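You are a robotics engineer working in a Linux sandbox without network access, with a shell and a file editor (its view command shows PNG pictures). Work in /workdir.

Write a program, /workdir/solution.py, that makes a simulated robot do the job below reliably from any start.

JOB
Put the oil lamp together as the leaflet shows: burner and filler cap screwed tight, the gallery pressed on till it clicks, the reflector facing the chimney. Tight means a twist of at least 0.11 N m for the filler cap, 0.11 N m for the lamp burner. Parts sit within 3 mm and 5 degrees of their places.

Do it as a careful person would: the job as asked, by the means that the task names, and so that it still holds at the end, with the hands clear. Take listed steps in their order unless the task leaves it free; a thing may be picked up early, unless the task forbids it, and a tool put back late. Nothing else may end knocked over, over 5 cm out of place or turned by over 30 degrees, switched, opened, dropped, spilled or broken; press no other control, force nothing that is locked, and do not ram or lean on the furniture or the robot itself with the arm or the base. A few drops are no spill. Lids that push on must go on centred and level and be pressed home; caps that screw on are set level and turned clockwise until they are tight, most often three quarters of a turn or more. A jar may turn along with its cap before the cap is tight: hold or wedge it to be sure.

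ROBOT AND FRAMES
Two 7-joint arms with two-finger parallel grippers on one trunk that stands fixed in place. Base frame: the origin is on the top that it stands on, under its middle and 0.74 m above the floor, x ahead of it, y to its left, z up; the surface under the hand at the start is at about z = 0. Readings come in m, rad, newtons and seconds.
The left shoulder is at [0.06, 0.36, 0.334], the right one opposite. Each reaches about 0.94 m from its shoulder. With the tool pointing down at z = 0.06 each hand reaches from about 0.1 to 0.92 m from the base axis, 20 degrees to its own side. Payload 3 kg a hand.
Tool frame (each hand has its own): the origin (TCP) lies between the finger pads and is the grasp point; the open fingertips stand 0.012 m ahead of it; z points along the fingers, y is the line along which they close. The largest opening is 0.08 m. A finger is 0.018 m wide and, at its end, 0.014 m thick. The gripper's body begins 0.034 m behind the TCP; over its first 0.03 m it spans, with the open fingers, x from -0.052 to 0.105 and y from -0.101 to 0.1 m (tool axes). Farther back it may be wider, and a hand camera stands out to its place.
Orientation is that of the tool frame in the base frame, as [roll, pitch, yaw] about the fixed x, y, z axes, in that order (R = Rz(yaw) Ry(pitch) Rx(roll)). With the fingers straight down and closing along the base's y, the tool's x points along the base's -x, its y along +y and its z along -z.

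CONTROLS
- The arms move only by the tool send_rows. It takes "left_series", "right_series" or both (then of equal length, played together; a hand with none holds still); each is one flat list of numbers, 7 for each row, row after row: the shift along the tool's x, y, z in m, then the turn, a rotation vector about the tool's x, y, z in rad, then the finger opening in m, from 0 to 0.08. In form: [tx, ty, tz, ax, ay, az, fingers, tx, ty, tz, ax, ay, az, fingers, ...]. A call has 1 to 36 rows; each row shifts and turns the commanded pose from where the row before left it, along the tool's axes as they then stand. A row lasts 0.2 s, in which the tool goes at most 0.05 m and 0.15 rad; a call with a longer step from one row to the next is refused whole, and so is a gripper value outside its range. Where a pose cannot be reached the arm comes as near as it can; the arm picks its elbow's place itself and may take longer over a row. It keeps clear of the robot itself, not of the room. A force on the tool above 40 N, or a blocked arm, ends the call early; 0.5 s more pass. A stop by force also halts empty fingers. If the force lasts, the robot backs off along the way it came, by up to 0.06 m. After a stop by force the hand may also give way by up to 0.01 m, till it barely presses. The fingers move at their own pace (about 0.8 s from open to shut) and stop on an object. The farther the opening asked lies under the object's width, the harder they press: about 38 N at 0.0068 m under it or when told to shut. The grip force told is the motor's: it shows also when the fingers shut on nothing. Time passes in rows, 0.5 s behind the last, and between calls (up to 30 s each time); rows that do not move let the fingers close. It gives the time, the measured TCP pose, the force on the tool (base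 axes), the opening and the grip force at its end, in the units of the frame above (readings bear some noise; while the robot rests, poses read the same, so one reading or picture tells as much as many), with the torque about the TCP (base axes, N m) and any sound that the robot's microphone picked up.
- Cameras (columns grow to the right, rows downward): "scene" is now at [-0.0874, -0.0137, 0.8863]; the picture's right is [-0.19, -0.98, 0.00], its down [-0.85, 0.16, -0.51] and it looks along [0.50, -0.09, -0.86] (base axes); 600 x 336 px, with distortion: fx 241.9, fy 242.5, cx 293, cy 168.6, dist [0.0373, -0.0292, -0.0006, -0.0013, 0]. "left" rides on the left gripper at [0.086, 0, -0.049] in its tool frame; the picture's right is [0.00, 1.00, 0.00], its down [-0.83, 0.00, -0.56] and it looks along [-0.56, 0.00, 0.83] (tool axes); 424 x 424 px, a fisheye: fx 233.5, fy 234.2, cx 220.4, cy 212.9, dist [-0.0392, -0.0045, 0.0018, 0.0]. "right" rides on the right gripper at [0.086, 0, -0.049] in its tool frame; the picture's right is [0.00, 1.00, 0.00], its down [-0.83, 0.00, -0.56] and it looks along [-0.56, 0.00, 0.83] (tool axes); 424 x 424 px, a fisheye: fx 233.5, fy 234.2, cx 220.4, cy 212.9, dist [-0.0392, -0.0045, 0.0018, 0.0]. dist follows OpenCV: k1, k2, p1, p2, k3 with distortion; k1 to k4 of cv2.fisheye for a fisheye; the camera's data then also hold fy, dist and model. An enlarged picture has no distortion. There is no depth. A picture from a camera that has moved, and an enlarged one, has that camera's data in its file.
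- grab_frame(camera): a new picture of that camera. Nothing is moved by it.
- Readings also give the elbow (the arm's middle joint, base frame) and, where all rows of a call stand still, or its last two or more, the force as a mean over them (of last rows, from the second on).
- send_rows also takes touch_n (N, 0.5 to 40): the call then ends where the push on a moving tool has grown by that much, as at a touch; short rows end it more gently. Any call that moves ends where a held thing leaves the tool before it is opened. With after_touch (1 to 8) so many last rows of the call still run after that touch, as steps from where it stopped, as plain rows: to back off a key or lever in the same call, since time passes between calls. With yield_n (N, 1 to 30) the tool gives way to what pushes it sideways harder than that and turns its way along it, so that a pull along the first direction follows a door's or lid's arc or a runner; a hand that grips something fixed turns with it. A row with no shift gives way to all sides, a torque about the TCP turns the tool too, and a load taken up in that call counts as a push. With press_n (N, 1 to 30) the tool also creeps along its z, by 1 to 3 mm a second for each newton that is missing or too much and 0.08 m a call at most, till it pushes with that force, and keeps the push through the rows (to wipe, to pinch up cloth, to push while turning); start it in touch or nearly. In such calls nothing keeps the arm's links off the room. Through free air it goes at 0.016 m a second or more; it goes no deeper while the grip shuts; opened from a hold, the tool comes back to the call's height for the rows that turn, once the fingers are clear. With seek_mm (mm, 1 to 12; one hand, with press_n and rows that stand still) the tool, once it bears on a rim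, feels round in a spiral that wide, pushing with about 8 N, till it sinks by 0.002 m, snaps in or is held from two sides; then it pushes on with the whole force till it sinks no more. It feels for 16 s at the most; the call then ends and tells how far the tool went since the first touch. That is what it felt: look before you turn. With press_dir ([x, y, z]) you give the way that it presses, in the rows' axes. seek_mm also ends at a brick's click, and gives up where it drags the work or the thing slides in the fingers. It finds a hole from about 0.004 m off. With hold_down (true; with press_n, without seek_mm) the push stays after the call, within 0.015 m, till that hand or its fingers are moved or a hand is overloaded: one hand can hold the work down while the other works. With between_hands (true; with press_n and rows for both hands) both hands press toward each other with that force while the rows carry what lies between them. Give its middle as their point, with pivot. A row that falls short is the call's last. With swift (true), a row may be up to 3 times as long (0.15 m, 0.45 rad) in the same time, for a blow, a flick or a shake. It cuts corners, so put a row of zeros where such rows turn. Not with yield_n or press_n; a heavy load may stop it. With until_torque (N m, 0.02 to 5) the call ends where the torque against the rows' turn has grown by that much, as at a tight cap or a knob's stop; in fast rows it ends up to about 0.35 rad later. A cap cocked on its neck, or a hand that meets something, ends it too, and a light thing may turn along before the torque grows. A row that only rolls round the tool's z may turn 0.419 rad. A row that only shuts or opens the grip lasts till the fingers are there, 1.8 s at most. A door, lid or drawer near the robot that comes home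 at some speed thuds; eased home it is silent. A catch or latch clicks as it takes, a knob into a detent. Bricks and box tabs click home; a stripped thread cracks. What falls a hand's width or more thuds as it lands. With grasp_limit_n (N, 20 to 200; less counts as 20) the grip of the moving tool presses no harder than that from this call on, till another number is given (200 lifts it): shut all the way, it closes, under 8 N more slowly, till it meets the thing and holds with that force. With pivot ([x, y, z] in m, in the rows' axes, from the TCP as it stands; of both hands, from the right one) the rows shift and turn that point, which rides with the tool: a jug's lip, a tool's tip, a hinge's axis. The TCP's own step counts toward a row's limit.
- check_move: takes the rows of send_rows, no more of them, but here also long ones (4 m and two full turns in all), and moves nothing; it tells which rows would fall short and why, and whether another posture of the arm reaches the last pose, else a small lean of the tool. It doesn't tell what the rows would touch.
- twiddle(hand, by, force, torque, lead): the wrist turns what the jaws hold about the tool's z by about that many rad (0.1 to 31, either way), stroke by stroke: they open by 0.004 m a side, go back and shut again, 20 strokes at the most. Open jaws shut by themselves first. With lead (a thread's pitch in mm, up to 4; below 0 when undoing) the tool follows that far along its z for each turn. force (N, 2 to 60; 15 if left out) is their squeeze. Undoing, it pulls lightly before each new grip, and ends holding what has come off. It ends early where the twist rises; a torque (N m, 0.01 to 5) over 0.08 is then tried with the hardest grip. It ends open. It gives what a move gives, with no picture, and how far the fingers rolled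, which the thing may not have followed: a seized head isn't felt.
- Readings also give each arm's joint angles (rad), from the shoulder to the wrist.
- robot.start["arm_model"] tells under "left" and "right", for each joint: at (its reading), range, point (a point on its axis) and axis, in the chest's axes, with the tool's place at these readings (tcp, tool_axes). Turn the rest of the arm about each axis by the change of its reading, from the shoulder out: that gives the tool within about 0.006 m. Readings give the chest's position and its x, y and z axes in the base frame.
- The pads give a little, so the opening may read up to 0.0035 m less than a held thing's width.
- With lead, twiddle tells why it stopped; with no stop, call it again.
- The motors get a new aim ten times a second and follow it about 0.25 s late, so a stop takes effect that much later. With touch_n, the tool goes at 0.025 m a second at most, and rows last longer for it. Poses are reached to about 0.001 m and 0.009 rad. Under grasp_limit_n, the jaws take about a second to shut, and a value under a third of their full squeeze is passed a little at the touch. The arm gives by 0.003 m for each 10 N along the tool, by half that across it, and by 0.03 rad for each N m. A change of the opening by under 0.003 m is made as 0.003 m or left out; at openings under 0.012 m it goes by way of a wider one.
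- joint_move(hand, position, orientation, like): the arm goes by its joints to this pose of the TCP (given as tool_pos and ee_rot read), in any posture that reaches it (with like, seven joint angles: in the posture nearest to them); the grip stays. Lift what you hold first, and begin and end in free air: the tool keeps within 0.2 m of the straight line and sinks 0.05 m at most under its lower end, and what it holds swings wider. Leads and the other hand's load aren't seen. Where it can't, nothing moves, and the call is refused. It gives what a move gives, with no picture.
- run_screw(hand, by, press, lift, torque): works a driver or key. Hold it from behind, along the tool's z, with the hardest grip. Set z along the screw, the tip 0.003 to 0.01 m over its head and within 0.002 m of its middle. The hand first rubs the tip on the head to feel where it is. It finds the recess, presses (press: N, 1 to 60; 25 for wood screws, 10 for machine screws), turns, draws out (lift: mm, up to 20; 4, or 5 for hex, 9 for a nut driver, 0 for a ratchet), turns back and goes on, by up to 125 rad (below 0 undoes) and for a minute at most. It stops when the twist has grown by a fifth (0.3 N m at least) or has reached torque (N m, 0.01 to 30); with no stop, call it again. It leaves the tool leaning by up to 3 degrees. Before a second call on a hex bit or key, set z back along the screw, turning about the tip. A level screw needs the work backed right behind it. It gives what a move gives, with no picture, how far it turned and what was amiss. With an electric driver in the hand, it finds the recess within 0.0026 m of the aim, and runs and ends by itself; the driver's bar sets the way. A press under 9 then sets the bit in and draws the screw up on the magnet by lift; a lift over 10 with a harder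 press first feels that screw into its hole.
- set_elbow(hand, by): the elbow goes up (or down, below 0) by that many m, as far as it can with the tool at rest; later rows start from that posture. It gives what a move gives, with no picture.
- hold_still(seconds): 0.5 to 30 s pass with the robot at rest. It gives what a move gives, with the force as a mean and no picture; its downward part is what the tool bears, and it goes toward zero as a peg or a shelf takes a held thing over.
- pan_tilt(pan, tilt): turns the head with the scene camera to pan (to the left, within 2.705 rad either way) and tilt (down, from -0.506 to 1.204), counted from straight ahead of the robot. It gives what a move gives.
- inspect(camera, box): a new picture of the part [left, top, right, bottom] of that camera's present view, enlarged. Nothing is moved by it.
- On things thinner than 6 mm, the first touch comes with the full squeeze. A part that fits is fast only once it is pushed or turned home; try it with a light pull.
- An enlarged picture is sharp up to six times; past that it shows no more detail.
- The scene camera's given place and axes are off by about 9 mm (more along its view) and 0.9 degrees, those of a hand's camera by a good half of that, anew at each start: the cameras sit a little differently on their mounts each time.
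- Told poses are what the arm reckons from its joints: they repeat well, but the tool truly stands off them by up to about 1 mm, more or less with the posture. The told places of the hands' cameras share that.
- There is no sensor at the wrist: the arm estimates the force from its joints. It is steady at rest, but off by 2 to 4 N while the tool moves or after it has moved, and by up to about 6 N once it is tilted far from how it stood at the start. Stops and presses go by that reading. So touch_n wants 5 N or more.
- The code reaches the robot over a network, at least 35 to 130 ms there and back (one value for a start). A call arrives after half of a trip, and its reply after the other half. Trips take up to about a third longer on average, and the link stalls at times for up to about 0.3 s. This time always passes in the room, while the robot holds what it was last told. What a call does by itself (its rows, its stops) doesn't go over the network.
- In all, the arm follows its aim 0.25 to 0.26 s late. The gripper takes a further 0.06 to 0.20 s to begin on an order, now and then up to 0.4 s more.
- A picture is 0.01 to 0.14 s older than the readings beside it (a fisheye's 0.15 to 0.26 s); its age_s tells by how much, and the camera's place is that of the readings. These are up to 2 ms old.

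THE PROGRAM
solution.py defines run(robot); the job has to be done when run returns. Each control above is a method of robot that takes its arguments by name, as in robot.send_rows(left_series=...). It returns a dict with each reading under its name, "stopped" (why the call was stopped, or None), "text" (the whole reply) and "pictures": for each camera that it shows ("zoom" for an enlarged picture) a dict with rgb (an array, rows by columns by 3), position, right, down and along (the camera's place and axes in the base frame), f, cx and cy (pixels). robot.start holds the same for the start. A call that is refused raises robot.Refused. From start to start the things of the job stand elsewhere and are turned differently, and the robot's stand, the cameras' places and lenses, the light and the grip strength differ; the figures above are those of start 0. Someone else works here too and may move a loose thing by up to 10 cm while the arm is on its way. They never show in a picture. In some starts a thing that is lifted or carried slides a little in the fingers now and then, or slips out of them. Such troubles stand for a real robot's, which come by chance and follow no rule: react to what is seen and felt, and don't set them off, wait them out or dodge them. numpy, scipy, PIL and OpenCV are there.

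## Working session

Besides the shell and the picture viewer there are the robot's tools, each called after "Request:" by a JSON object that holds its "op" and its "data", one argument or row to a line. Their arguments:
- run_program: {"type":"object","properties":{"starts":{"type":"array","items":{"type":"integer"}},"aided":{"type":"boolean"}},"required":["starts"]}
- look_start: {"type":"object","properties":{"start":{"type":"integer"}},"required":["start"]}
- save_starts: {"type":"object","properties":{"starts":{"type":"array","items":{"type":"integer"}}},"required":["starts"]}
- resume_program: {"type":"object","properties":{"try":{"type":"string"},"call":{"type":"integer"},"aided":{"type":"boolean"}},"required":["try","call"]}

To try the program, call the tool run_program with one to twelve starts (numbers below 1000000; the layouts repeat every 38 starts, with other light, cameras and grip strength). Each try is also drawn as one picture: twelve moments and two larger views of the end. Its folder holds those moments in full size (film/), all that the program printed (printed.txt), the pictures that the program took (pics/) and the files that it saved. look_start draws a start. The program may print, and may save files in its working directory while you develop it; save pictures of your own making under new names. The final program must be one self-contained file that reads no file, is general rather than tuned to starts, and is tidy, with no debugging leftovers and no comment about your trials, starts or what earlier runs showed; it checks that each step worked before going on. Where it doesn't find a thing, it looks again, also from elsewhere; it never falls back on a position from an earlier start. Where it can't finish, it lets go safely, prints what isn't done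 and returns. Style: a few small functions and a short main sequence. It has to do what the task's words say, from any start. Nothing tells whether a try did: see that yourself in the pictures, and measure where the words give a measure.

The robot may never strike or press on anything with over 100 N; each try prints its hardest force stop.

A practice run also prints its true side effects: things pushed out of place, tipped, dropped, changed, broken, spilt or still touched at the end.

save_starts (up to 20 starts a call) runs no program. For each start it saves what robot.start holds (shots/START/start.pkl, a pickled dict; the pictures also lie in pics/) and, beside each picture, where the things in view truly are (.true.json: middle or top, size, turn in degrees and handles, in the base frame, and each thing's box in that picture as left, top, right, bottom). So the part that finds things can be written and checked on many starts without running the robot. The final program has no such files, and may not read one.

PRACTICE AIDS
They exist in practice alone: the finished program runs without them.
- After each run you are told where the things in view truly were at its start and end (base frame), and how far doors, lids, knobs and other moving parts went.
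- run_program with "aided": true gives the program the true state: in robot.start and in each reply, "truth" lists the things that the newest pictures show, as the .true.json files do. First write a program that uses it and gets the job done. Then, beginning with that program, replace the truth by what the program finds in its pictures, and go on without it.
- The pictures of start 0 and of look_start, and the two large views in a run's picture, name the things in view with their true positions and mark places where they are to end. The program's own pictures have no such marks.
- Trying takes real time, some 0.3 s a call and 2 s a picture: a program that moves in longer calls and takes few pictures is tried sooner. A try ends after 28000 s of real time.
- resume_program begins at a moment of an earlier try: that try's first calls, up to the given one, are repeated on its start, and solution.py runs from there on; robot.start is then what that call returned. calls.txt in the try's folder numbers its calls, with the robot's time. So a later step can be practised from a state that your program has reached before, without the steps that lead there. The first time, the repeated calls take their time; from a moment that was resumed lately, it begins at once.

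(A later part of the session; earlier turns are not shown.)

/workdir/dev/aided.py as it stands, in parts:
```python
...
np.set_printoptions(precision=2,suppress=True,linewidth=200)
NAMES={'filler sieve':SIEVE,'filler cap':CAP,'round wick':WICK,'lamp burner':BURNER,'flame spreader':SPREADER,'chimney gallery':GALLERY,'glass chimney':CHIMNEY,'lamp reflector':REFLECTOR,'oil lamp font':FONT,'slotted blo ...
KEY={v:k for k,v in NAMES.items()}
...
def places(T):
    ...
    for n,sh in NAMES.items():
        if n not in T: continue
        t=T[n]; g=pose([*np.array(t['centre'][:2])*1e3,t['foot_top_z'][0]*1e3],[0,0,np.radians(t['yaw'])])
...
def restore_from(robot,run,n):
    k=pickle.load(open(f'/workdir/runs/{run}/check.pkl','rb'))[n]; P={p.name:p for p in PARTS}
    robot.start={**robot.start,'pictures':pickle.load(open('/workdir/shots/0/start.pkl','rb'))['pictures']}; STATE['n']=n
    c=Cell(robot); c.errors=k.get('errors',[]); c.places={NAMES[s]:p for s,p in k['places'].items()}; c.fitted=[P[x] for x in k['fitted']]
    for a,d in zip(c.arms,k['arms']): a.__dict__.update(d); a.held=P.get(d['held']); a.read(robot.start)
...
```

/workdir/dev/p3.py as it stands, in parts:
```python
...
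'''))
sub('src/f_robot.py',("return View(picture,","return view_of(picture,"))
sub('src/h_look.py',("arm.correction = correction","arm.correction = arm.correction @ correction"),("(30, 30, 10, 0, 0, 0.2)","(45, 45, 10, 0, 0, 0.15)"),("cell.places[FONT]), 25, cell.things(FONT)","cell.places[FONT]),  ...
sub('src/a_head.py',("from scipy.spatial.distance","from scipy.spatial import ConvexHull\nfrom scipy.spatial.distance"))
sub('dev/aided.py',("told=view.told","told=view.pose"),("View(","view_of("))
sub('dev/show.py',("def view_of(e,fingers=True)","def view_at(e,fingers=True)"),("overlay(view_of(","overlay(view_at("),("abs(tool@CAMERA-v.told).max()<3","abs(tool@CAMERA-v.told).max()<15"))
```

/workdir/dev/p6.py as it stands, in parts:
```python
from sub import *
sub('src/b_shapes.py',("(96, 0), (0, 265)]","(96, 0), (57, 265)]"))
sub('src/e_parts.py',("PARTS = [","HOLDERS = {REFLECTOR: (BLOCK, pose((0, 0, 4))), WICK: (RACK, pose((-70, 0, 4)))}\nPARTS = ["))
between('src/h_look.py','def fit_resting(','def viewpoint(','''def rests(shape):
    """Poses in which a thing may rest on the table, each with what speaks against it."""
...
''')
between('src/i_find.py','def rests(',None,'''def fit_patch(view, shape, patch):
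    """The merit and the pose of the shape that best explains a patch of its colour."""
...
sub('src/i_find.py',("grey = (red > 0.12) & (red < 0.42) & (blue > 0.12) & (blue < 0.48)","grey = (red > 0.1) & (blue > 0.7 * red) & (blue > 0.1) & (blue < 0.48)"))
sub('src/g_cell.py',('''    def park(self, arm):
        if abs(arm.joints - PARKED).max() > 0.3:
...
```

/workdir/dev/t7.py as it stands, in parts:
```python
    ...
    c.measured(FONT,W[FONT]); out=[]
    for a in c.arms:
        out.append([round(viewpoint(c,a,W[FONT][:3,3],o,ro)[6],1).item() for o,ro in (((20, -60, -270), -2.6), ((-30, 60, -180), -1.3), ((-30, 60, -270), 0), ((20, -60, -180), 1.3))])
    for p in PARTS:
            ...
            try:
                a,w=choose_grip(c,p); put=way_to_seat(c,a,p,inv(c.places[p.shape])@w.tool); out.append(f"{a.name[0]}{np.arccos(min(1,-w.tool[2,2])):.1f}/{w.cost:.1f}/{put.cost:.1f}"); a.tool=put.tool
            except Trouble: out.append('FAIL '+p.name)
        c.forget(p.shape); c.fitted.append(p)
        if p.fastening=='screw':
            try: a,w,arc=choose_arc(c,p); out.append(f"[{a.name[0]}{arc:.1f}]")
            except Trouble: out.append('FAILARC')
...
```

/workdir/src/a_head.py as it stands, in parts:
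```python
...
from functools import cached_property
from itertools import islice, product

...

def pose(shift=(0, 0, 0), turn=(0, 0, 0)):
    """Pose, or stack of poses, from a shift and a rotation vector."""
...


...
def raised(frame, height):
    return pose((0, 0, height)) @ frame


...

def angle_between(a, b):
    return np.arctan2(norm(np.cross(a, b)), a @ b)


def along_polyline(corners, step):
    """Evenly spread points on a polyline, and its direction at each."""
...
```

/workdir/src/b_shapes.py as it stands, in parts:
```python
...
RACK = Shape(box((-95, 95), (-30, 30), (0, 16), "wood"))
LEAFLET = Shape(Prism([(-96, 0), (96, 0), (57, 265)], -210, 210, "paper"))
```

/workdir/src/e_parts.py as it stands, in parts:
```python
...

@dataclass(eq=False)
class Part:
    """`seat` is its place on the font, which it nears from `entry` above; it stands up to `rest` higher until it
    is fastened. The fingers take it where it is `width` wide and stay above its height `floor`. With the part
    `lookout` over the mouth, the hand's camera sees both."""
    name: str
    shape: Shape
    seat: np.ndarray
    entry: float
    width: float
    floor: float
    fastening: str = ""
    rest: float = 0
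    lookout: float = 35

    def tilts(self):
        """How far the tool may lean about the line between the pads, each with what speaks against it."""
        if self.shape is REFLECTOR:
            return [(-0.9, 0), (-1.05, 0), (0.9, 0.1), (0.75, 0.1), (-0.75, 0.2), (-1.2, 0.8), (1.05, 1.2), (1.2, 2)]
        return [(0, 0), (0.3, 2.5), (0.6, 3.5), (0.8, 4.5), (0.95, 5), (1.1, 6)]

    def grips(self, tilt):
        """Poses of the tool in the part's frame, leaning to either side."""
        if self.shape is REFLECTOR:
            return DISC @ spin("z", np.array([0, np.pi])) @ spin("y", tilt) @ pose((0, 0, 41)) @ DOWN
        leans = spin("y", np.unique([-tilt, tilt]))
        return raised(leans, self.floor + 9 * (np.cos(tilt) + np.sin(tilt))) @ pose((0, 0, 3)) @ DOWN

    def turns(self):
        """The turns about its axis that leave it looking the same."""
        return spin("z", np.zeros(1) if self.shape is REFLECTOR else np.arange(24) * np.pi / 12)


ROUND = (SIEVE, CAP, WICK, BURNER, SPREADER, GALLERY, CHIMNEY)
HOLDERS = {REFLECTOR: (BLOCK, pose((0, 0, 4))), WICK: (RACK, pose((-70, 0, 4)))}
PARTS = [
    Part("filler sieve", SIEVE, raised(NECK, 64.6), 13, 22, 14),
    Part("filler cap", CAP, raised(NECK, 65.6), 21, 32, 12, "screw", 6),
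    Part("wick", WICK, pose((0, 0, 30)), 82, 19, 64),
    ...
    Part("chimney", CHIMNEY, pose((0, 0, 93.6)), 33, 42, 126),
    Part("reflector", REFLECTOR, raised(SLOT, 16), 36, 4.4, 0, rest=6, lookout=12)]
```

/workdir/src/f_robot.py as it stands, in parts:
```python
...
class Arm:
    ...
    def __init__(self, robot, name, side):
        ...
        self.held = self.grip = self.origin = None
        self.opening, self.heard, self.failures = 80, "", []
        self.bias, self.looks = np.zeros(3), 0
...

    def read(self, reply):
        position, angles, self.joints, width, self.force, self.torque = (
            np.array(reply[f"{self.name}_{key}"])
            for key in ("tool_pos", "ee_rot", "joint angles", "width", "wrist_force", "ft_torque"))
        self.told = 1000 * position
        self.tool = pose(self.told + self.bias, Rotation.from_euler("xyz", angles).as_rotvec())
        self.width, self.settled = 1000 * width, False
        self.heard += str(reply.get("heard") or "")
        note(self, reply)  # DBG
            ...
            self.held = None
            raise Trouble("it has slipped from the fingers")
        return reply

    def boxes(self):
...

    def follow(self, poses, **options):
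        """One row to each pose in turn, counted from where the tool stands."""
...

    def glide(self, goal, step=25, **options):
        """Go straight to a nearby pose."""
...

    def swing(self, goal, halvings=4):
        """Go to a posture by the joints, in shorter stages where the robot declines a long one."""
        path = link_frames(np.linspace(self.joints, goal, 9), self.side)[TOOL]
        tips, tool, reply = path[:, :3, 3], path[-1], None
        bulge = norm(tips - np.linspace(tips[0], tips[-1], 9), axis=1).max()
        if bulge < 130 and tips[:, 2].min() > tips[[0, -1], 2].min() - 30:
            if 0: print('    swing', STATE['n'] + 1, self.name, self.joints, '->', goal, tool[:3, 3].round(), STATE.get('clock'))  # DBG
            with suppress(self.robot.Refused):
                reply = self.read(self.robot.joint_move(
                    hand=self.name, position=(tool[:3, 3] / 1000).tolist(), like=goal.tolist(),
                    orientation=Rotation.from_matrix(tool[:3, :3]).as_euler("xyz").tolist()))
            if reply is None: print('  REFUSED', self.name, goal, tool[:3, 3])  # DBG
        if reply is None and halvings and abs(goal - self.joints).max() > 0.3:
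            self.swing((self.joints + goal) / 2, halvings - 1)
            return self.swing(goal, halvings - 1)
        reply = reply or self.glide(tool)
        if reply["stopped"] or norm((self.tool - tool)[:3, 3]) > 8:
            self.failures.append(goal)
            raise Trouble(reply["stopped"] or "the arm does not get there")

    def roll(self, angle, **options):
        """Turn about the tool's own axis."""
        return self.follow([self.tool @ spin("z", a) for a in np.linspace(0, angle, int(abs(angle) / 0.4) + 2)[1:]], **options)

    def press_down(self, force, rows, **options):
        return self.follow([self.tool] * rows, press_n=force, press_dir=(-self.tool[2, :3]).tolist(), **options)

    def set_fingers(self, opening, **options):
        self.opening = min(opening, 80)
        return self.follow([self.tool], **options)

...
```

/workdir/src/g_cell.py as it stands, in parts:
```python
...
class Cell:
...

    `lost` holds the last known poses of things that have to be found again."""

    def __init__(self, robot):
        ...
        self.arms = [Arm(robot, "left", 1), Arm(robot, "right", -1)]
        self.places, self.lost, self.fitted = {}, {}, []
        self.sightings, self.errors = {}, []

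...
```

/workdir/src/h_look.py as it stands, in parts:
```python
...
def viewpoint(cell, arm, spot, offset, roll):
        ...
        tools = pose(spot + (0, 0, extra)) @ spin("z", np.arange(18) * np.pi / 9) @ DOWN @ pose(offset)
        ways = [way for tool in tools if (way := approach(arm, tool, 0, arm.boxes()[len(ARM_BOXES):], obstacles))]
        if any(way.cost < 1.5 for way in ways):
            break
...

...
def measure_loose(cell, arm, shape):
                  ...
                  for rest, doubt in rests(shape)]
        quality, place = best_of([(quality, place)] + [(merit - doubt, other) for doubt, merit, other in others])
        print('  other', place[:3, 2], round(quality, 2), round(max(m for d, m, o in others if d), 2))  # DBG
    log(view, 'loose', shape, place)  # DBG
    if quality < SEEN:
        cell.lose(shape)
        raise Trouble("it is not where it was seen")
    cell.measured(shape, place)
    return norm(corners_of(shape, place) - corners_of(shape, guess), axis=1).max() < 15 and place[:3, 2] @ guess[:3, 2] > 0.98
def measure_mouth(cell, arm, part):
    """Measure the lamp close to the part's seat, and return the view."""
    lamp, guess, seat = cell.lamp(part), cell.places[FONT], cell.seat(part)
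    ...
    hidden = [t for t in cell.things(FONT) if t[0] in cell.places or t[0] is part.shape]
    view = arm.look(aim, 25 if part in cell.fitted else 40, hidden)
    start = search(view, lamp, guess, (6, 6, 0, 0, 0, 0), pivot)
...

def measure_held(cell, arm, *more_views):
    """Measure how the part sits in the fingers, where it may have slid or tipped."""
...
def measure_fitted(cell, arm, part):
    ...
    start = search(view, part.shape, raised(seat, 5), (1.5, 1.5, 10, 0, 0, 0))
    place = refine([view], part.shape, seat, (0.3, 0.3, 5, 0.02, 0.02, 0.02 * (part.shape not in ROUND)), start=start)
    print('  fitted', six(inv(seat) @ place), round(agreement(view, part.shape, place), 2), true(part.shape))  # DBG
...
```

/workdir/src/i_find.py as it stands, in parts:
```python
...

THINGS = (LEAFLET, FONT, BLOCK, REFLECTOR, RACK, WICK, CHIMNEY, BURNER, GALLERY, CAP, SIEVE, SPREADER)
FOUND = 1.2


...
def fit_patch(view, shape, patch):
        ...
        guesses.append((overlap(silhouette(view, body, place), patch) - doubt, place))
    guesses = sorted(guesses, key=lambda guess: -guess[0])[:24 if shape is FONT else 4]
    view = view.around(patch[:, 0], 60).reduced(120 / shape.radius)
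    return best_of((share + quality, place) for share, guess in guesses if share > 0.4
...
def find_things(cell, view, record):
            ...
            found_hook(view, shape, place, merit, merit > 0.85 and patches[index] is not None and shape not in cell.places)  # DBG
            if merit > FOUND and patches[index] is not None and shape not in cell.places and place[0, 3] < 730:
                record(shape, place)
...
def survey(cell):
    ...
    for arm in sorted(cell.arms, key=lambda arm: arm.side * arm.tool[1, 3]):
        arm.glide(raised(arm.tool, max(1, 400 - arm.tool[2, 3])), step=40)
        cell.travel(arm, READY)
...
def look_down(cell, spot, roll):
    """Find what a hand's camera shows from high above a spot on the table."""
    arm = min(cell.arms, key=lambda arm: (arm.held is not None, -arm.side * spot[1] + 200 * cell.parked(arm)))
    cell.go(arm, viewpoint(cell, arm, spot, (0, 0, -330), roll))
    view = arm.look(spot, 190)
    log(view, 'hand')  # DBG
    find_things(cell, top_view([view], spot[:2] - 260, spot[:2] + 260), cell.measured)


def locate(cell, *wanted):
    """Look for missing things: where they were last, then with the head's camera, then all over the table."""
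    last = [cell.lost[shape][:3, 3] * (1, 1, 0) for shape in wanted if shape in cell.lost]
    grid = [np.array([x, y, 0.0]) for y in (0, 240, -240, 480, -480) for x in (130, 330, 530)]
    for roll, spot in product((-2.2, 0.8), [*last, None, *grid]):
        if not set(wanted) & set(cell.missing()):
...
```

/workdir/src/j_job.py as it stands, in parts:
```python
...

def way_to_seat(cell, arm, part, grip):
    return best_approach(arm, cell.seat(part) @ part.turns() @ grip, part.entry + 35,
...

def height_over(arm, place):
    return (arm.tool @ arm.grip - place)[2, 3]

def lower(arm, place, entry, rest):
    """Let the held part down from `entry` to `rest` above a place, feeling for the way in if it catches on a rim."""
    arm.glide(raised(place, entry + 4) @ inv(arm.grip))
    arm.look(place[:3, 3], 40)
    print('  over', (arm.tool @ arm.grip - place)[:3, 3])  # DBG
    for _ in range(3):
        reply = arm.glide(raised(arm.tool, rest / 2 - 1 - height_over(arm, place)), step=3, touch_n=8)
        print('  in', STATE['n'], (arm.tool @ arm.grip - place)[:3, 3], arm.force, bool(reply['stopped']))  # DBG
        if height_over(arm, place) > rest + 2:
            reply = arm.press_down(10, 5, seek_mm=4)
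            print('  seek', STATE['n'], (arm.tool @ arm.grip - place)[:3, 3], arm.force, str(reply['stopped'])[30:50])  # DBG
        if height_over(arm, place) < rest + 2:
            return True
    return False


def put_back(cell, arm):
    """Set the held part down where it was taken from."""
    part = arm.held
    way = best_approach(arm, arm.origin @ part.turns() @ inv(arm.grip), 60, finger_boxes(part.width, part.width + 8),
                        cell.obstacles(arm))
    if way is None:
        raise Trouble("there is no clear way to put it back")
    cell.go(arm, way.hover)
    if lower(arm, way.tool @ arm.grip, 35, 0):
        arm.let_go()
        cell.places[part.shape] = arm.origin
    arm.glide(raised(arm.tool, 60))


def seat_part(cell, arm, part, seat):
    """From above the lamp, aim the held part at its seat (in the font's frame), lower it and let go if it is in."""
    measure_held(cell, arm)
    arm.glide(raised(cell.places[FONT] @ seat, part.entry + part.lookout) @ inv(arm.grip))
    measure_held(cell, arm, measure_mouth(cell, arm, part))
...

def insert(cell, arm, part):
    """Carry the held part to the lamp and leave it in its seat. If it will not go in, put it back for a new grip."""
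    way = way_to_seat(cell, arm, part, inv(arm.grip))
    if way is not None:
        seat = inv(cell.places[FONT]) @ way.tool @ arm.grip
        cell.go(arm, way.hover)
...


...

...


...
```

View /workdir/pics/a.png

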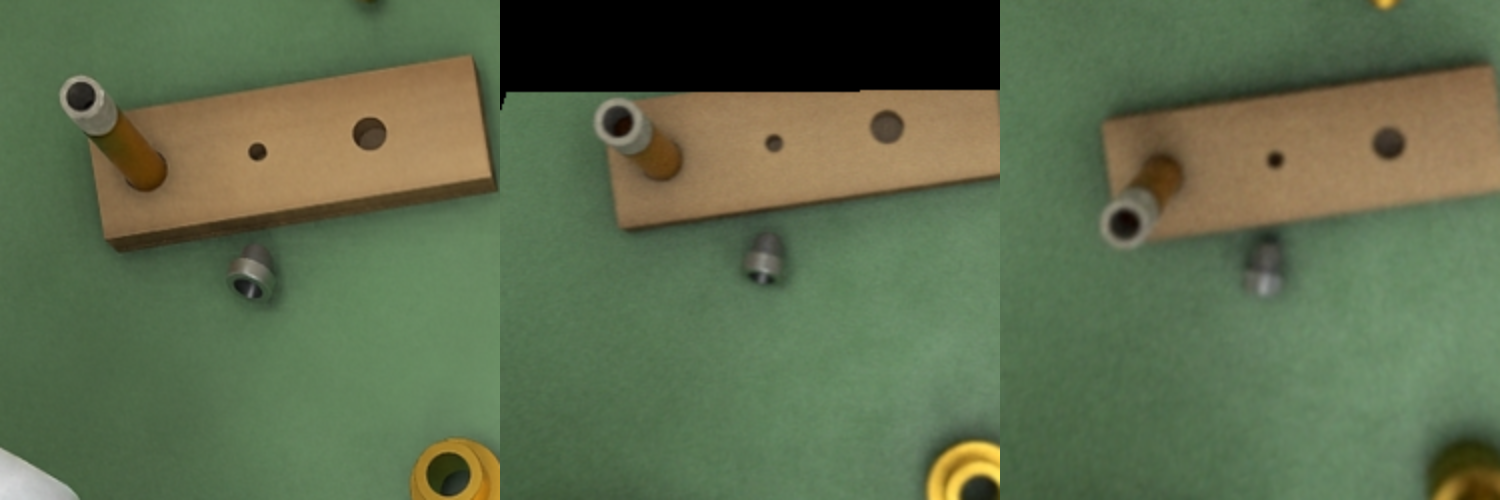

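```bash
cd /workdir/dev && cp -r ../src ../src_v2 && cat > /tmp/e.py <<'E'
from sub import *
sub('src/a_head.py',("from itertools import islice, product","from itertools import product"),
 ('''def pose(shift=(0, 0, 0)''','''UP = np.array([0, 0, 1.0])


def pose(shift=(0, 0, 0)'''),
 ("    return pose((0, 0, height)) @ frame","    return pose(height * UP) @ frame"),
 ('''def angle_between(a, b):
    return np.arctan2(norm(np.cross(a, b)), a @ b)


''','''def close(a, b, distance, angle):
    return norm((a - b)[:3, 3]) < distance and norm(rotation_vector(inv(a) @ b)) < angle


'''))
sub('src/b_shapes.py',('''LEAFLET = Shape(''','''POST = Shape(box((-65, 72), (-28, 28), (0, 97), "robot"))
LEAFLET = Shape('''))
sub('src/e_parts.py',("[(-0.9, 0), (-1.05, 0), (0.9, 0.1), (0.75, 0.1), (-0.75, 0.2), (-1.2, 0.8), (1.05, 1.2), (1.2, 2)]","[(-0.9, 0), (-1.05, 0), (-0.75, 0.2), (-1.2, 0.8), (0.9, 1.2), (0.75, 1.2), (1.05, 2), (1.2, 3)]"),
 ("raised(SLOT, 16), 36,","raised(SLOT, 18), 34,"))
between('src/f_robot.py','    def follow(self','    def glide(self','''    def series(self, poses):
        """Rows that lead to each pose in turn from where the tool stands."""
        steps = [inv(a) @ b for a, b in zip([self.tool, *poses], poses)]
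        rows = [(*step[:3, 3] / 1000, *rotation_vector(step), self.opening / 1000) for step in steps]
        return {f"{self.name}_series": np.ravel(rows).tolist()}

    def reaches(self, goal):
        return "no clear posture" not in self.robot.check_move(**self.series([goal]))["text"]

    def follow(self, poses, **options):
        """Go through the poses. True if the tool came to the last one without being stopped."""
        self.stopped = self.read(self.robot.send_rows(**self.series(poses), **options))["stopped"]
        arrived = not self.stopped and "press_n" not in options and close(self.tool, poses[-1], 3, 0.03)
        if arrived:
            self.tool = poses[-1]
        return arrived

''')
sub('src/f_robot.py',('''        self.opening, self.heard, self.failures = 80, "", []''','''        self.opening, self.heard, self.failures = 80, "", []'''),
 ('''        self.width, self.settled = 1000 * width, False
''','''        self.width, self.stopped, self.settled = 1000 * width, reply.get("stopped"), False
'''),
 ('''        self.stopped = self.read(self.robot.send_rows(**self.series(poses), **options))["stopped"]
''','''        self.read(self.robot.send_rows(**self.series(poses), **options))
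'''),
 ('''            raise Trouble("it has slipped from the fingers")
        return reply
''','''            raise Trouble("it has slipped from the fingers")
'''),
 ('''        tips, tool, reply = path[:, :3, 3], path[-1], None
''','''        tips, tool, done = path[:, :3, 3], path[-1], False
'''),
 ('''                reply = self.read(self.robot.joint_move(''','''                self.read(self.robot.joint_move('''),
 ('''.as_euler("xyz").tolist()))
            if reply is None: print''','''.as_euler("xyz").tolist()))
                done = True
            if not done: print'''),
 ('''        if reply is None and halvings and abs(goal - self.joints).max() > 0.3:
            self.swing((self.joints + goal) / 2, halvings - 1)
            return self.swing(goal, halvings - 1)
        reply = reply or self.glide(tool)
        if reply["stopped"] or norm((self.tool - tool)[:3, 3]) > 8:
            self.failures.append(goal)
            raise Trouble(reply["stopped"] or "the arm does not get there")
''','''        if not done and halvings and abs(goal - self.joints).max() > 0.3:
            self.swing((self.joints + goal) / 2, halvings - 1)
            self.swing(goal, halvings - 1)
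        elif not done:
            self.glide(tool)
        if self.stopped or not close(self.tool, tool, 8, 0.15):
            self.failures.append(goal)
            raise Trouble(self.stopped or "the arm does not get there")
'''),
 ('''            if 0: print('    swing', STATE['n'] + 1, self.name, self.joints, '->', goal, tool[:3, 3].round(), STATE.get('clock'))  # DBG
''',''),
 ('''        return self.follow([self.tool @ spin("z", a) for a in np.linspace(0, angle, int(abs(angle) / 0.4) + 2)[1:]], **options)''',
  '''        self.follow(self.tool @ spin("z", np.linspace(0, angle, int(abs(angle) / 0.4) + 2)[1:]), **options)'''),
 ("        return self.follow([self.tool] * rows, press_n","        self.follow([self.tool] * rows, press_n"),
 ("        return self.follow([self.tool], **options)","        self.follow([self.tool], **options)"),
 ('''        position, angles, self.joints, width, self.force, self.torque = (
            np.array(reply[f"{self.name}_{key}"])
            for key in ("tool_pos", "ee_rot", "joint angles", "width", "wrist_force", "ft_torque"))
''','''        position, angles, self.joints, width = (
            np.array(reply[f"{self.name}_{key}"]) for key in ("tool_pos", "ee_rot", "joint angles", "width"))
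        self.force, self.torque = np.array(reply[self.name + '_wrist_force']), np.array(reply[self.name + '_ft_torque'])  # DBG
'''))
sub('src/g_cell.py',('''    `lost` holds the last known poses of things that have to be found again."""''','''    `lost` holds the last known poses of things that have to be found again, and `confirmed` the things that a
    hand's camera has just found from above."""'''),
 ("self.places, self.lost, self.fitted = {}, {}, []","self.places, self.lost, self.confirmed, self.fitted = {POST: np.eye(4)}, {}, set(), []"))
between('src/g_cell.py','@dataclass\nclass Way',None,'''@dataclass(eq=False)
class Way:
    """A clear approach: straight to the pose `tool` from the posture `hover`, which lies off it by `lift`."""
    cost: float
    arm: Arm
    tool: np.ndarray
    lift: np.ndarray
    hover: np.ndarray

    def possible(self):
        """Whether the robot itself finds postures for both ends."""
        return self.arm.reaches(self.tool) and self.arm.reaches(pose(self.lift) @ self.tool)


def approach(arm, tool, lift, fingers, obstacles):
    """The way to a tool pose, or None if it is out of reach or not clear."""
    low = nearest_posture(tool, arm.side)
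    hover = None if low is None else nearest_posture(pose(lift) @ tool, arm.side, low)
    if hover is None or abs(hover - low).max() > 0.8:
        return None
    frames = link_frames(np.linspace(low, hover, 5), arm.side)
    tight = gap(frames, fingers, obstacles).min()
    room = gap(frames, ARM_BOXES, obstacles).min() if tight > 0.5 else 0
    if room > 3:
        cost = max(strain(low), strain(hover)) + 3 * np.exp(-room / 8) + np.exp(-tight / 3) + arm.doubt(hover)
        return Way(cost, arm, tool, lift, hover)


def ways_down(arm, tools, height, fingers, obstacles):
    """The clear ways straight down to these tool poses, the easiest first."""
    return easiest_first(approach(arm, tool, height * UP, fingers, obstacles) for tool in tools)


def easiest_first(ways):
    return sorted(filter(None, ways), key=lambda way: way.cost)


''')
sub('src/h_look.py',("        ways = [way for tool in tools if (way := approach(arm, tool, 0, arm.boxes()[len(ARM_BOXES):], obstacles))]\n        if any(way.cost < 1.5 for way in ways):",
 "        ways = ways_down(arm, tools, 0, arm.boxes()[len(ARM_BOXES):], obstacles)\n        if ways and ways[0].cost < 1.5:"),
 ('''        quality, place = best_of([(quality, place)] + [(merit - doubt, other) for doubt, merit, other in others])''',
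  '''        quality, place = best_of([(quality, place)] + [(merit - doubt - 0.07, other) for doubt, merit, other in others])'''),
 ('''    if quality < SEEN:
        cell.lose(shape)
        raise Trouble("it is not where it was seen")
''','''    confirmed, cell.confirmed = shape in cell.confirmed, cell.confirmed - {shape}
    if quality < SEEN and confirmed:
        return True
    if quality < SEEN:
        cell.lose(shape)
        raise Trouble("it is not where it was seen")
'''),
 ('''    """Measure the lamp close to the part's seat, and return the view."""''','''    """Measure the lamp close to the part's seat, or as a whole if too little shows there, and return the view."""'''))
between('src/h_look.py','    view = arm.look(aim, 25','def measure_held','''    for margin in (25 if part in cell.fitted else 40, 130):
        view = arm.look(aim, margin, hidden)
        start = search(view, lamp, guess, (6, 6, 0, 0, 0, 0), pivot)
        font = refine([view], lamp, guess, (3, 3, 0.3, 0, 0, 0.01), pivot, start)
        print('  mouth', margin, six(inv(pivot) @ font @ inv(guess) @ pivot), round(agreement(view, lamp, font), 2), len(view.edges(lamp, font)[0]))  # DBG
        log(view, 'close', lamp, font)  # DBG
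        if agreement(view, lamp, font) > SEEN and len(view.edges(lamp, font)[0]) > 8000 / margin:
            cell.places[FONT] = font
            view.screens += cell.things()
            return view
    cell.lose(FONT)
    raise Trouble("the lamp is not where it was seen")


''')
sub('src/h_look.py',('''    place = refine([view], part.shape, seat, (0.3, 0.3, 5, 0.02, 0.02, 0.02 * (part.shape not in ROUND)), start=start)''',
'''    lean, turn = (0.2 / part.shape.radius, 0) if part.shape in ROUND else (0.02, 0.02)
    place = refine([view], part.shape, seat, (0.3, 0.3, 5, lean, lean, turn), start=start)'''))
sub('src/i_find.py',("FOUND = 1.2\n",""),
 ('''    guesses = sorted(guesses, key=lambda guess: -guess[0])[:24 if shape is FONT else 4]
''','''    guesses = sorted(guesses, key=lambda guess: -guess[0])[:24 if shape in (FONT, SIEVE) else 6]
'''),
 ('''            if merit > FOUND and patches[index] is not None and shape not in cell.places and place[0, 3] < 730:''',
  '''            convincing = merit > 1 + shape.radius / 1000 and place[0, 3] < 730
            if convincing and patches[index] is not None and shape not in cell.places:'''),
 ('''    """Find what a hand's camera shows from high above a spot on the table."""''','''    """Find what a hand's camera shows from high above a spot on the table, and take a closer look at each part."""'''),
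 ('''    view = arm.look(spot, 190)
''','''    view, missing = arm.look(spot, 190), cell.missing()
'''),
 ('''spot[:2] + 260), cell.measured)
''','''spot[:2] + 260), cell.measured)
    for shape in [part.shape for part in PARTS if part.shape in missing and part.shape in cell.places]:
        with suppress(Trouble):
            measure_loose(cell, arm, shape)
            cell.confirmed.add(shape)
'''),
 ('''    grid = [np.array([x, y, 0.0]) for y in (0, 240, -240, 480, -480) for x in (130, 330, 530)]
''',''),("[*last, None, *grid]","[*last, None, *SPOTS]"),
 ('''CAP, SIEVE, SPREADER)
''','''CAP, SIEVE, SPREADER)
SPOTS = [np.array([x, y, 0.0]) for y in (0, 240, -240, 480, -480) for x in (130, 330, 530)]
'''))
between('src/j_job.py','def way_to_seat','def height_over','''def ways_to_seat(cell, arm, part, grip):
    return ways_down(arm, cell.seat(part) @ part.turns() @ grip, part.entry + 35,
                     finger_boxes(part.width, part.width + 8), cell.obstacles(arm, part.shape))


def ways_to_part(cell, arm, part, grip):
    """The clear ways to a grip on a part: from above or, if the part stands free, along a leaning tool's fingers."""
    tools = [t for t in cell.places[part.shape] @ part.turns() @ grip if abs(t[2, 1]) < 0.15 and t[2, 2] < -0.2]
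    fingers, obstacles = finger_boxes(part.width, min(80, part.width + 22)), cell.obstacles(arm, part.shape)
    load = [(inv(grip), low.clip((-99, -99, 5)), high, 0) for low, high in part.shape.bounds]
    leaning = [tool for tool in tools if tool[2, 2] > -0.85 and part.shape not in HOLDERS]
    return ways_down(arm, tools, max(60, part.entry), fingers, obstacles) + easiest_first(
        approach(arm, tool, -65 * tool[:3, 2], fingers + load, obstacles) for tool in leaning)


def grip_options(cell, part):
    """Ways to take a part, each with the ways to its seat in that grip; the easiest first."""
    options = []
    for tilt, penalty in part.tilts():
        while options and options[0][0] < penalty + 1:
            yield options.pop(0)[1:]
        for arm, grip in product(cell.arms, part.grips(tilt)):
            takes = ways_to_part(cell, arm, part, grip)
            puts = takes and ways_to_seat(cell, arm, part, grip)
            options += [(take.cost + puts[0].cost + penalty + take.lift[:2].any(), take, puts) for take in takes if puts]
        options.sort(key=lambda option: option[0])
    yield from (option[1:] for option in options)


def choose_grip(cell, part):
    for take, puts in grip_options(cell, part):
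        cell.park(cell.other(take.arm))
        if take.possible() and any(put.possible() for put in puts[:3]):
            return take
        print('  impossible', take.arm.name, round(take.cost, 2), take.tool[:3, 2], take.lift, take.hover)  # DBG
    cell.lose(part.shape)
    raise Trouble("there is no clear way to grip it")


def grasp(cell, part, way, grip):
    """From the way's upper end, close the fingers on the part and lift it."""
    arm, place = way.arm, cell.places[part.shape]
    arm.opening = min(80, part.width + 22)
    arm.glide(pose(way.lift * 0.45) @ place @ grip, step=9)
    if arm.glide(place @ grip, step=4, touch_n=10):
        arm.set_fingers(0, grasp_limit_n=200 if part.fastening == "click" else 30)
    print('  grip', round(arm.width, 1))  # DBG
    if abs(arm.width + 1 - part.width) < min(3.5, part.width - 2):
        arm.held, arm.grip, arm.origin = part, inv(arm.tool) @ place, cell.places.pop(part.shape)
    else:
        arm.set_fingers(part.width + 22)
    arm.glide(pose(way.lift) @ arm.tool)
    if arm.held is None:
        raise Trouble("the fingers missed it")


def pick(cell, part):
    """Take the part from where it rests, and return the arm that holds it."""
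    for _ in range(3):
        way = choose_grip(cell, part)
        grip = inv(cell.places[part.shape]) @ way.tool
        print(part.name, way.arm.name, 'cost', round(way.cost, 2), 'tilt', round(np.arccos(min(1, -way.tool[2, 2])), 2), way.lift.round(), way.hover.round(2), STATE.get('clock'))  # DBG
        try:
            cell.go(way.arm, way.hover)
            if measure_loose(cell, way.arm, part.shape):
                grasp(cell, part, way, grip)
                return way.arm
        except Trouble:
            way.arm.failures.append(way.hover)
            raise
    raise Trouble("its place is not clear")


''')
between('src/j_job.py','def lower(','def seat_part','''def lower(arm, place, entry, rest):
    """Let the held part down from `entry` to `rest` above a place, feeling for the way in if it catches on a rim."""
    arm.glide(raised(place, entry + 4) @ inv(arm.grip))
    arm.look(place[:3, 3], 40)
    print('  over', (arm.tool @ arm.grip - place)[:3, 3])  # DBG
    for _ in range(3):
        arm.glide(raised(arm.tool, rest / 2 - 1 - height_over(arm, place)), step=3, touch_n=8)
        print('  in', STATE['n'], (arm.tool @ arm.grip - place)[:3, 3], arm.force, bool(arm.stopped))  # DBG
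        if height_over(arm, place) > rest + 2:
            arm.press_down(10, 5, seek_mm=4)
            print('  seek', STATE['n'], (arm.tool @ arm.grip - place)[:3, 3], arm.force, str(arm.stopped)[30:50])  # DBG
        if height_over(arm, place) < rest + 2:
            return True
    return False


def put_back(cell, arm):
    """Set the held part down: in its holder if it has one, else upright on a free spot."""
    part, obstacles = arm.held, cell.obstacles(arm)
    free = [pose(spot) for spot in SPOTS if (norm(obstacles[:, :3] - spot, axis=1) - obstacles[:, 3]).min() > 50]
    tools = [tool for spot in ([arm.origin] if part.shape in HOLDERS else free) for tool in spot @ part.turns() @ inv(arm.grip)]
    way = next(filter(Way.possible, ways_down(arm, tools, 60, finger_boxes(part.width, part.width + 8), obstacles)), None)
    if way is None:
        raise Trouble("there is no clear way to set it down")
    place = way.tool @ arm.grip
    cell.go(arm, way.hover)
    lower(arm, place, 35, 0)
    if height_over(arm, place) < 15:
        arm.let_go()
        cell.places[part.shape] = place
    arm.glide(raised(arm.tool, 60))


''')
between('src/j_job.py','def insert(','def choose_arc','''def insert(cell, arm, part):
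    """Carry the held part to the lamp and leave it in its seat. If it will not go in, set it down for a new grip."""
    way = next(filter(Way.possible, ways_to_seat(cell, arm, part, inv(arm.grip))), None)
    if way is not None:
        seat = inv(cell.places[FONT]) @ way.tool @ arm.grip
        cell.go(arm, way.hover)
        for _ in range(3):
            try:
                seat_part(cell, arm, part, seat)
            finally:
                if arm.held is None:
                    cell.fitted.append(part)
                rise_to(arm, way.tool[2, 3] + (45 if arm.held is None else way.lift[2]))
            if arm.held is None:
                return
    put_back(cell, arm)
    raise Trouble("it does not go in as it was held")


''')
sub('src/j_job.py',("                rise_to(arm, way.tool[2, 3] + (45 if arm.held is None else way.lift[2]))","                arm.rise_to(way.tool[2, 3] + (45 if arm.held is None else way.lift[2]))"),
 ("        arm.glide(raised(arm.tool, max(1, (way.tool - arm.tool)[2, 3] + 45)))","        arm.rise_to(way.tool[2, 3] + 45)"),
 ('''    """The arm, the way down and the angle for the longest clear stroke that turns the part clockwise."""''','''    """The way down to the part and the angle of the longest clear stroke that turns it clockwise from there."""'''),
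 ("way = approach(arm, tool, 45, fingers, obstacles)","way = approach(arm, tool, 45 * UP, fingers, obstacles)"),
 ("options.append((cost, len(options), arm, run[0], 0.15 * (len(run) - 1)))","options.append((-cost, run[0], 0.15 * (len(run) - 1)))"),
 ('''        raise Trouble("there is no room to turn it")
    return min(options)[2:]''','''        raise Trouble("there is no room to turn it")
    return best_of(options)[1:]'''),
 ('''    arm, way, arc = choose_arc(cell, part)
    grip = inv(cell.seat(part)) @ way.tool''','''    way, arc = choose_arc(cell, part)
    arm, grip = way.arm, inv(cell.seat(part)) @ way.tool'''),
 ('''                resisted = arm.roll(min(arc, 2 * np.pi * (height - 0.3) / LEAD), press_n=4, until_torque=0.2)["stopped"]
''','''                arm.roll(min(arc, 2 * np.pi * (height - 0.3) / LEAD), press_n=4, until_torque=0.2)
                resisted = arm.stopped
'''),
 ('''                reply = arm.read(cell.robot.twiddle(hand=arm.name, by=1.2, force=15, torque=0.25, lead=LEAD))
                print('  twiddle', STATE['n'], reply['fingers rolled'], reply['clock'])  # DBG
                if "twist" in str(reply["stopped"]):''','''                arm.read(cell.robot.twiddle(hand=arm.name, by=1.2, force=15, torque=0.25, lead=LEAD))
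                print('  twiddle', STATE['n'], STATE['clock'], str(arm.stopped)[:60])  # DBG
                if "twist" in str(arm.stopped):'''),
 ("> part.entry + 50:","> 60:"),
 ("    if height > 2 + 20 * (part.shape is REFLECTOR):","    if height > (2 if part.fastening else 4.5 + part.rest):"),
 ('''    verify(cell, part)
    checkpoint(cell)  # DBG
''','''    verify(cell, part)
    for arm in cell.arms:
        arm.failures.clear()
    checkpoint(cell)  # DBG
'''),("    for _ in range(6):","    for _ in range(8):"))
sub('src/f_robot.py',('''    def swing(self''','''    def rise_to(self, level, step=12):
        self.glide(raised(self.tool, max(1, level - self.tool[2, 3])), step)

    def swing(self'''))
sub('src/i_find.py',("        arm.glide(raised(arm.tool, max(1, 400 - arm.tool[2, 3])), step=40)","        arm.rise_to(400, step=40)"))
sub('dev/aided.py',("c.places={NAMES[s]:p for s,p in k['places'].items()}","c.places={NAMES[s]:p for s,p in k['places'].items()}; c.places[POST]=np.eye(4)"),("'lamp leaflet':LEAFLET}","'lamp leaflet':LEAFLET,'post':POST}"),
 ("        if n not in T: continue","        if n not in T or sh is POST: continue"))
sub('dev/t7.py',("a,w=choose_grip(c,p); put=way_to_seat(c,a,p,inv(c.places[p.shape])@w.tool); out.append(f\"{a.name[0]}{np.arccos(min(1,-w.tool[2,2])):.1f}/","w,puts=next(grip_options(c,p)); a=w.arm; put=puts[0]; out.append(f\"{a.name[0]}{np.arccos(min(1,-w.tool[2,2])):.1f}{'s'*int(w.lift[:2].any())}/"),
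 ("except Trouble: out.append('FAIL '+p.name)","except StopIteration: out.append('FAIL '+p.name)"),("c.forget(p.shape);","c.places.pop(p.shape,0); c.sightings.pop(p.shape,0);"),("a,w,arc=choose_arc(c,p); out.append(f\"[{a.name[0]}","w,arc=choose_arc(c,p); out.append(f\"[{w.arm.name[0]}"))
between('dev/t7.py',"    for a in c.arms:\n        out.append","    for p in PARTS","")
E
PYTHONPATH=.:$PYTHONPATH python3 /tmp/e.py && python3 build.py && (python3 t7.py "range(19)" > /tmp/a.txt 2>&1 & python3 t7.py "range(19,38)" > /tmp/b.txt 2>&1; wait; cat /tmp/a.txt /tmp/b.txt)
```

```text
0 r0.3/0.2/1.3 l0.0/0.1/0.6 [l2.1] l0.0/0.0/0.4 l0.0/0.1/0.3 [l3.8] l0.0/0.1/0.7 l0.0/0.5/0.9 r0.3/0.7/0.6 r1.1/1.1/0.4 7
1 r0.3/0.7/0.6 r0.0/0.2/0.6 [r4.2] r0.0/0.1/0.4 l0.3/0.9/0.3 [r4.2] r1.0/1.3/0.7 r0.0/0.8/0.9 l0.0/1.0/0.1 l1.1/2.7/0.4 10
2 r0.3/0.6/2.6 l0.3/1.4/0.5 [l4.2] r0.0/0.0/0.7 l0.0/0.0/0.3 [l4.2] r0.0/0.1/0.9 l0.0/0.7/0.9 l0.3/1.1/0.0 r0.9/0.9/0.3 10
3 r0.3/0.9/1.6 l0.0/0.2/0.6 [l4.2] r0.6/0.2/0.6 r0.3/0.5/0.3 [r4.2] r0.0/1.3/1.0 l0.6/0.6/0.2 r1.1/0.6/0.3 10
4 l0.0/1.7/1.0 l0.0/0.7/0.6 [l4.2] l0.0/0.2/0.4 r0.0/0.1/0.4 [l4.2] l0.0/0.3/0.6 l0.0/1.9/0.9 l0.3/0.3/0.1 r0.9/0.4/1.3 7
5 l0.0/0.1/1.0 r0.0/0.1/0.9 [l4.2] l0.0/0.4/0.5 r0.0/0.8/0.4 [l4.2] r0.3/0.5/0.7 l0.0/2.2/0.9 l0.0/0.3/0.1 r1.1/0.7/0.9 7
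6 l0.0/0.1/1.0 l0.3/0.8/0.3 [l4.2] r0.0/1.2/0.6 r0.0/0.1/0.5 [l4.2] r0.3/0.1/0.7 l0.3/1.0/0.9 r0.3/1.6/0.1 r0.9/0.2/0.4 9
7 l0.0/0.5/1.0 l0.0/0.1/0.6 [l4.0] r0.0/0.0/0.7 r0.3/0.7/0.5 [l4.2] r0.0/0.6/0.9 l0.0/0.6/0.9 l0.6/1.7/0.1 l0.8/1.6/1.5 8
8 r0.0/0.2/1.0 l0.3/1.5/0.4 [r4.2] l0.0/2.5/1.0 r0.3/1.0/0.3 [r4.2] r0.0/1.5/0.6 l0.0/0.6/1.5 l0.3/0.4/0.1 r1.1/0.5/0.3 8
9 r0.0/0.2/1.7 l0.0/1.2/0.6 [l4.2] l0.0/0.1/0.4 r0.0/0.0/0.5 [l4.2] r0.0/1.4/0.9 l0.0/0.7/0.9 l0.6/0.3/0.2 r1.1/0.8/1.3 7
10 r0.0/0.4/1.2 r0.6/1.3/0.7 [l1.6] r0.0/0.0/0.5 r0.0/0.1/0.3 [r4.2] r0.3/2.4/0.7 l0.0/2.1/0.9 l0.0/0.1/0.0 r0.8/0.9/1.5 11
11 l0.0/7.0/1.0 r0.6/0.4/1.8 [l4.2] l0.3/0.6/0.4 l0.0/0.1/0.3 [l4.2] l0.0/0.0/0.7 l0.0/0.5/0.9 l0.6/0.2/0.2 r1.1/1.2/0.9 14
12 r0.3/1.1/2.3 l0.0/0.1/0.6 [l4.2] r0.6/0.3/0.4 r0.0/0.9/0.4 [l4.2] r0.0/0.2/0.8 r0.0/1.4/1.1 r0.0/2.8/0.1 r0.8/1.1/1.4 10
13 r0.0/0.1/1.0 r0.0/0.3/0.6 [r4.0] r0.0/2.3/0.4 l0.6/0.5/0.3 [r4.2] l0.0/0.0/0.7 l0.0/1.3/1.0 l0.3/0.6/0.2 r0.9/1.0/0.6 8
14 l0.0/0.0/1.0 l0.3/0.2/0.3 [l2.1] r0.0/0.8/0.9 r0.0/0.0/0.7 [l4.2] l0.0/0.7/0.6 l0.0/1.7/0.9 l0.3/1.1/0.1 r0.9/0.4/1.3 8
15 r0.0/0.1/1.1 r0.0/0.1/0.7 [r4.2] l0.0/0.3/1.9 r0.6/0.7/0.4 [r4.2] r0.9/1.5/0.7 r0.0/1.3/0.9 l0.0/0.1/0.8 l0.9/0.3/0.5 11
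16 l0.0/0.1/2.7 r0.3/1.5/0.3 [r4.0] l0.3/0.8/0.5 r0.0/0.1/0.3 [r4.2] l0.0/0.9/1.4 r0.0/0.9/0.9 l0.0/0.3/0.4 l0.9/1.9/1.3 7
17 l0.6/0.7/1.2 r0.0/0.1/1.7 [r4.2] r0.6/0.2/0.6 l0.0/0.3/2.8 [r4.2] l0.0/0.0/3.3 r0.0/2.2/0.9 l0.0/1.0/1.6 r1.1/0.5/0.3 8
18 r0.6/0.7/0.8 l0.0/0.1/0.6 [l4.2] l0.0/0.8/0.4 r0.0/0.1/0.3 [r4.2] r0.0/0.4/0.6 l0.0/1.6/0.9 l0.3/0.8/0.1 r1.1/0.4/0.6 8
19 l0.3/0.6/0.3 [l4.2] l0.6/0.9/0.4 r0.3/0.8/0.4 [r4.2] l0.0/1.1/1.6 l0.0/0.8/1.8 l0.0/0.1/0.5 r1.1/0.4/0.6 7
20 l0.0/0.2/1.1 l0.0/0.6/0.7 [l4.2] l0.0/0.1/0.5 l0.0/0.2/0.4 [l4.2] l0.0/0.1/0.7 l0.0/0.8/1.0 l0.0/0.4/0.1 r0.9/0.3/0.6 7
21 l0.0/0.2/2.0 l0.0/0.1/1.7 [l4.2] l0.0/2.5/0.4 l0.0/3.4/0.3 [l4.2] l0.0/1.0/0.7 l0.0/0.6/0.9 l0.0/0.0/0.1 l0.9/0.5/0.7 7
22 r0.0/1.1/1.0 r0.8/1.7/0.3 [r4.2] r0.0/0.1/0.4 r0.0/0.2/0.3 [l4.0] l0.3/0.5/0.5 l0.0/1.7/0.9 l0.6/0.3/0.2 r1.1/3.2/0.6 9
23 l0.6/1.3/1.9 l0.0/0.1/0.6 [l1.6] r0.0/0.0/0.6 l0.0/0.0/0.2 [l4.2] l0.0/0.8/0.9 l0.3/0.6/0.0 r1.1/0.4/0.8 9
24 r0.6/0.5/0.3 [r4.2] r0.0/0.8/0.4 r0.3/0.7/0.4 [r4.2] r0.0/0.1/0.7 l0.3/1.7/0.8 l0.3/0.6/0.2 r0.8/0.2/1.6 10
25 l0.0/0.9/1.0 r0.3/0.2/1.2 [l4.2] l0.0/0.1/0.5 r0.0/0.0/0.9 [l4.2] l0.0/0.1/0.7 l0.3/1.4/0.8 l0.0/0.0/0.1 r0.9/0.8/1.4 10
26 r0.8/1.8/2.9 r0.0/0.2/1.0 [r1.5] r0.3/0.1/0.5 l0.6/0.9/0.6 [r4.2] r0.3/0.5/0.7 r0.0/1.4/0.9 l0.3/0.1/1.3 l0.9/1.6/0.5 13
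27 l0.3/2.8/0.8 l0.3/1.4/0.4 [l4.2] r0.0/0.1/2.4 l0.0/0.1/0.3 [l4.2] l0.0/0.2/0.7 l0.3/2.4/0.9 r0.8/1.3/0.1 r0.9/1.7/0.4 15
28 l0.8/1.0/0.9 r0.0/0.8/0.6 [l4.2] l0.0/0.5/1.6 r0.6/0.4/0.3 [r4.2] l0.0/0.1/1.9 r0.0/1.0/0.9 l0.0/0.1/0.7 l1.1/0.5/0.5 10
29 l0.6/0.4/0.9 l0.0/0.5/0.6 [l4.0] l0.0/0.0/0.4 l0.0/0.1/0.3 [l4.2] l0.0/0.6/0.7 l0.0/0.6/0.9 r0.6/1.6/0.1 l0.9/0.2/0.6 10
30 r0.3/0.8/1.1 r0.0/0.3/0.7 [r4.2] r0.0/0.0/0.4 r0.0/1.0/0.3 [r4.2] l0.3/1.1/0.7 l0.0/0.5/2.1 r0.0/0.3/0.1 r1.1/0.8/2.0 7
31 l0.0/1.7/1.0 l0.0/0.7/0.6 [l4.2] l0.0/0.5/0.4 l0.0/0.0/0.3 [l4.2] r0.0/0.1/1.8 l0.0/0.9/0.9 l0.0/1.7/0.0 r1.1/0.4/0.9 7
32 r0.0/0.1/1.0 r0.3/0.7/0.4 [r4.0] r0.0/0.7/0.5 r0.0/0.4/0.3 [r4.2] r0.3/0.2/0.7 r0.0/0.9/0.9 l0.0/0.2/0.0 r1.1/0.5/0.3 7
33 l0.0/0.3/1.0 l0.0/1.0/0.6 [l1.9] r0.0/0.1/1.8 r0.3/0.1/0.6 [l4.0] l0.0/0.1/0.6 l0.0/1.5/0.9 r0.6/0.4/0.0 r0.8/1.0/1.3 8
34 r0.0/0.4/1.2 l0.0/0.2/0.6 [l4.2] r0.0/0.4/0.4 r0.3/0.2/0.3 [r4.2] r0.0/0.1/0.7 l0.3/0.7/0.9 l0.6/0.9/0.2 r1.1/0.7/0.5 8
35 r0.0/0.1/1.0 r0.3/0.3/0.3 [r4.2] l0.0/2.4/0.4 r0.0/0.1/0.3 [r4.2] r0.0/0.1/0.6 l0.3/0.8/0.9 l0.0/0.2/0.0 r1.1/0.6/1.1 8
36 r0.3/0.2/0.9 r0.3/0.9/0.6 [r4.2] r0.0/0.1/0.4 l1.0/1.5/0.3 [r4.2] l0.3/1.4/1.4 r0.0/2.5/0.9 l0.6/0.6/0.3 l0.8/0.6/1.9 12
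37 l0.3/5.4/0.9 r0.0/0.2/0.6 [r4.2] r0.0/2.3/0.4 r0.0/0.9/0.3 [r4.2] r0.0/0.1/0.7 l0.0/0.5/1.1 l0.0/3.0/0.2 r1.1/0.6/0.5 8
```

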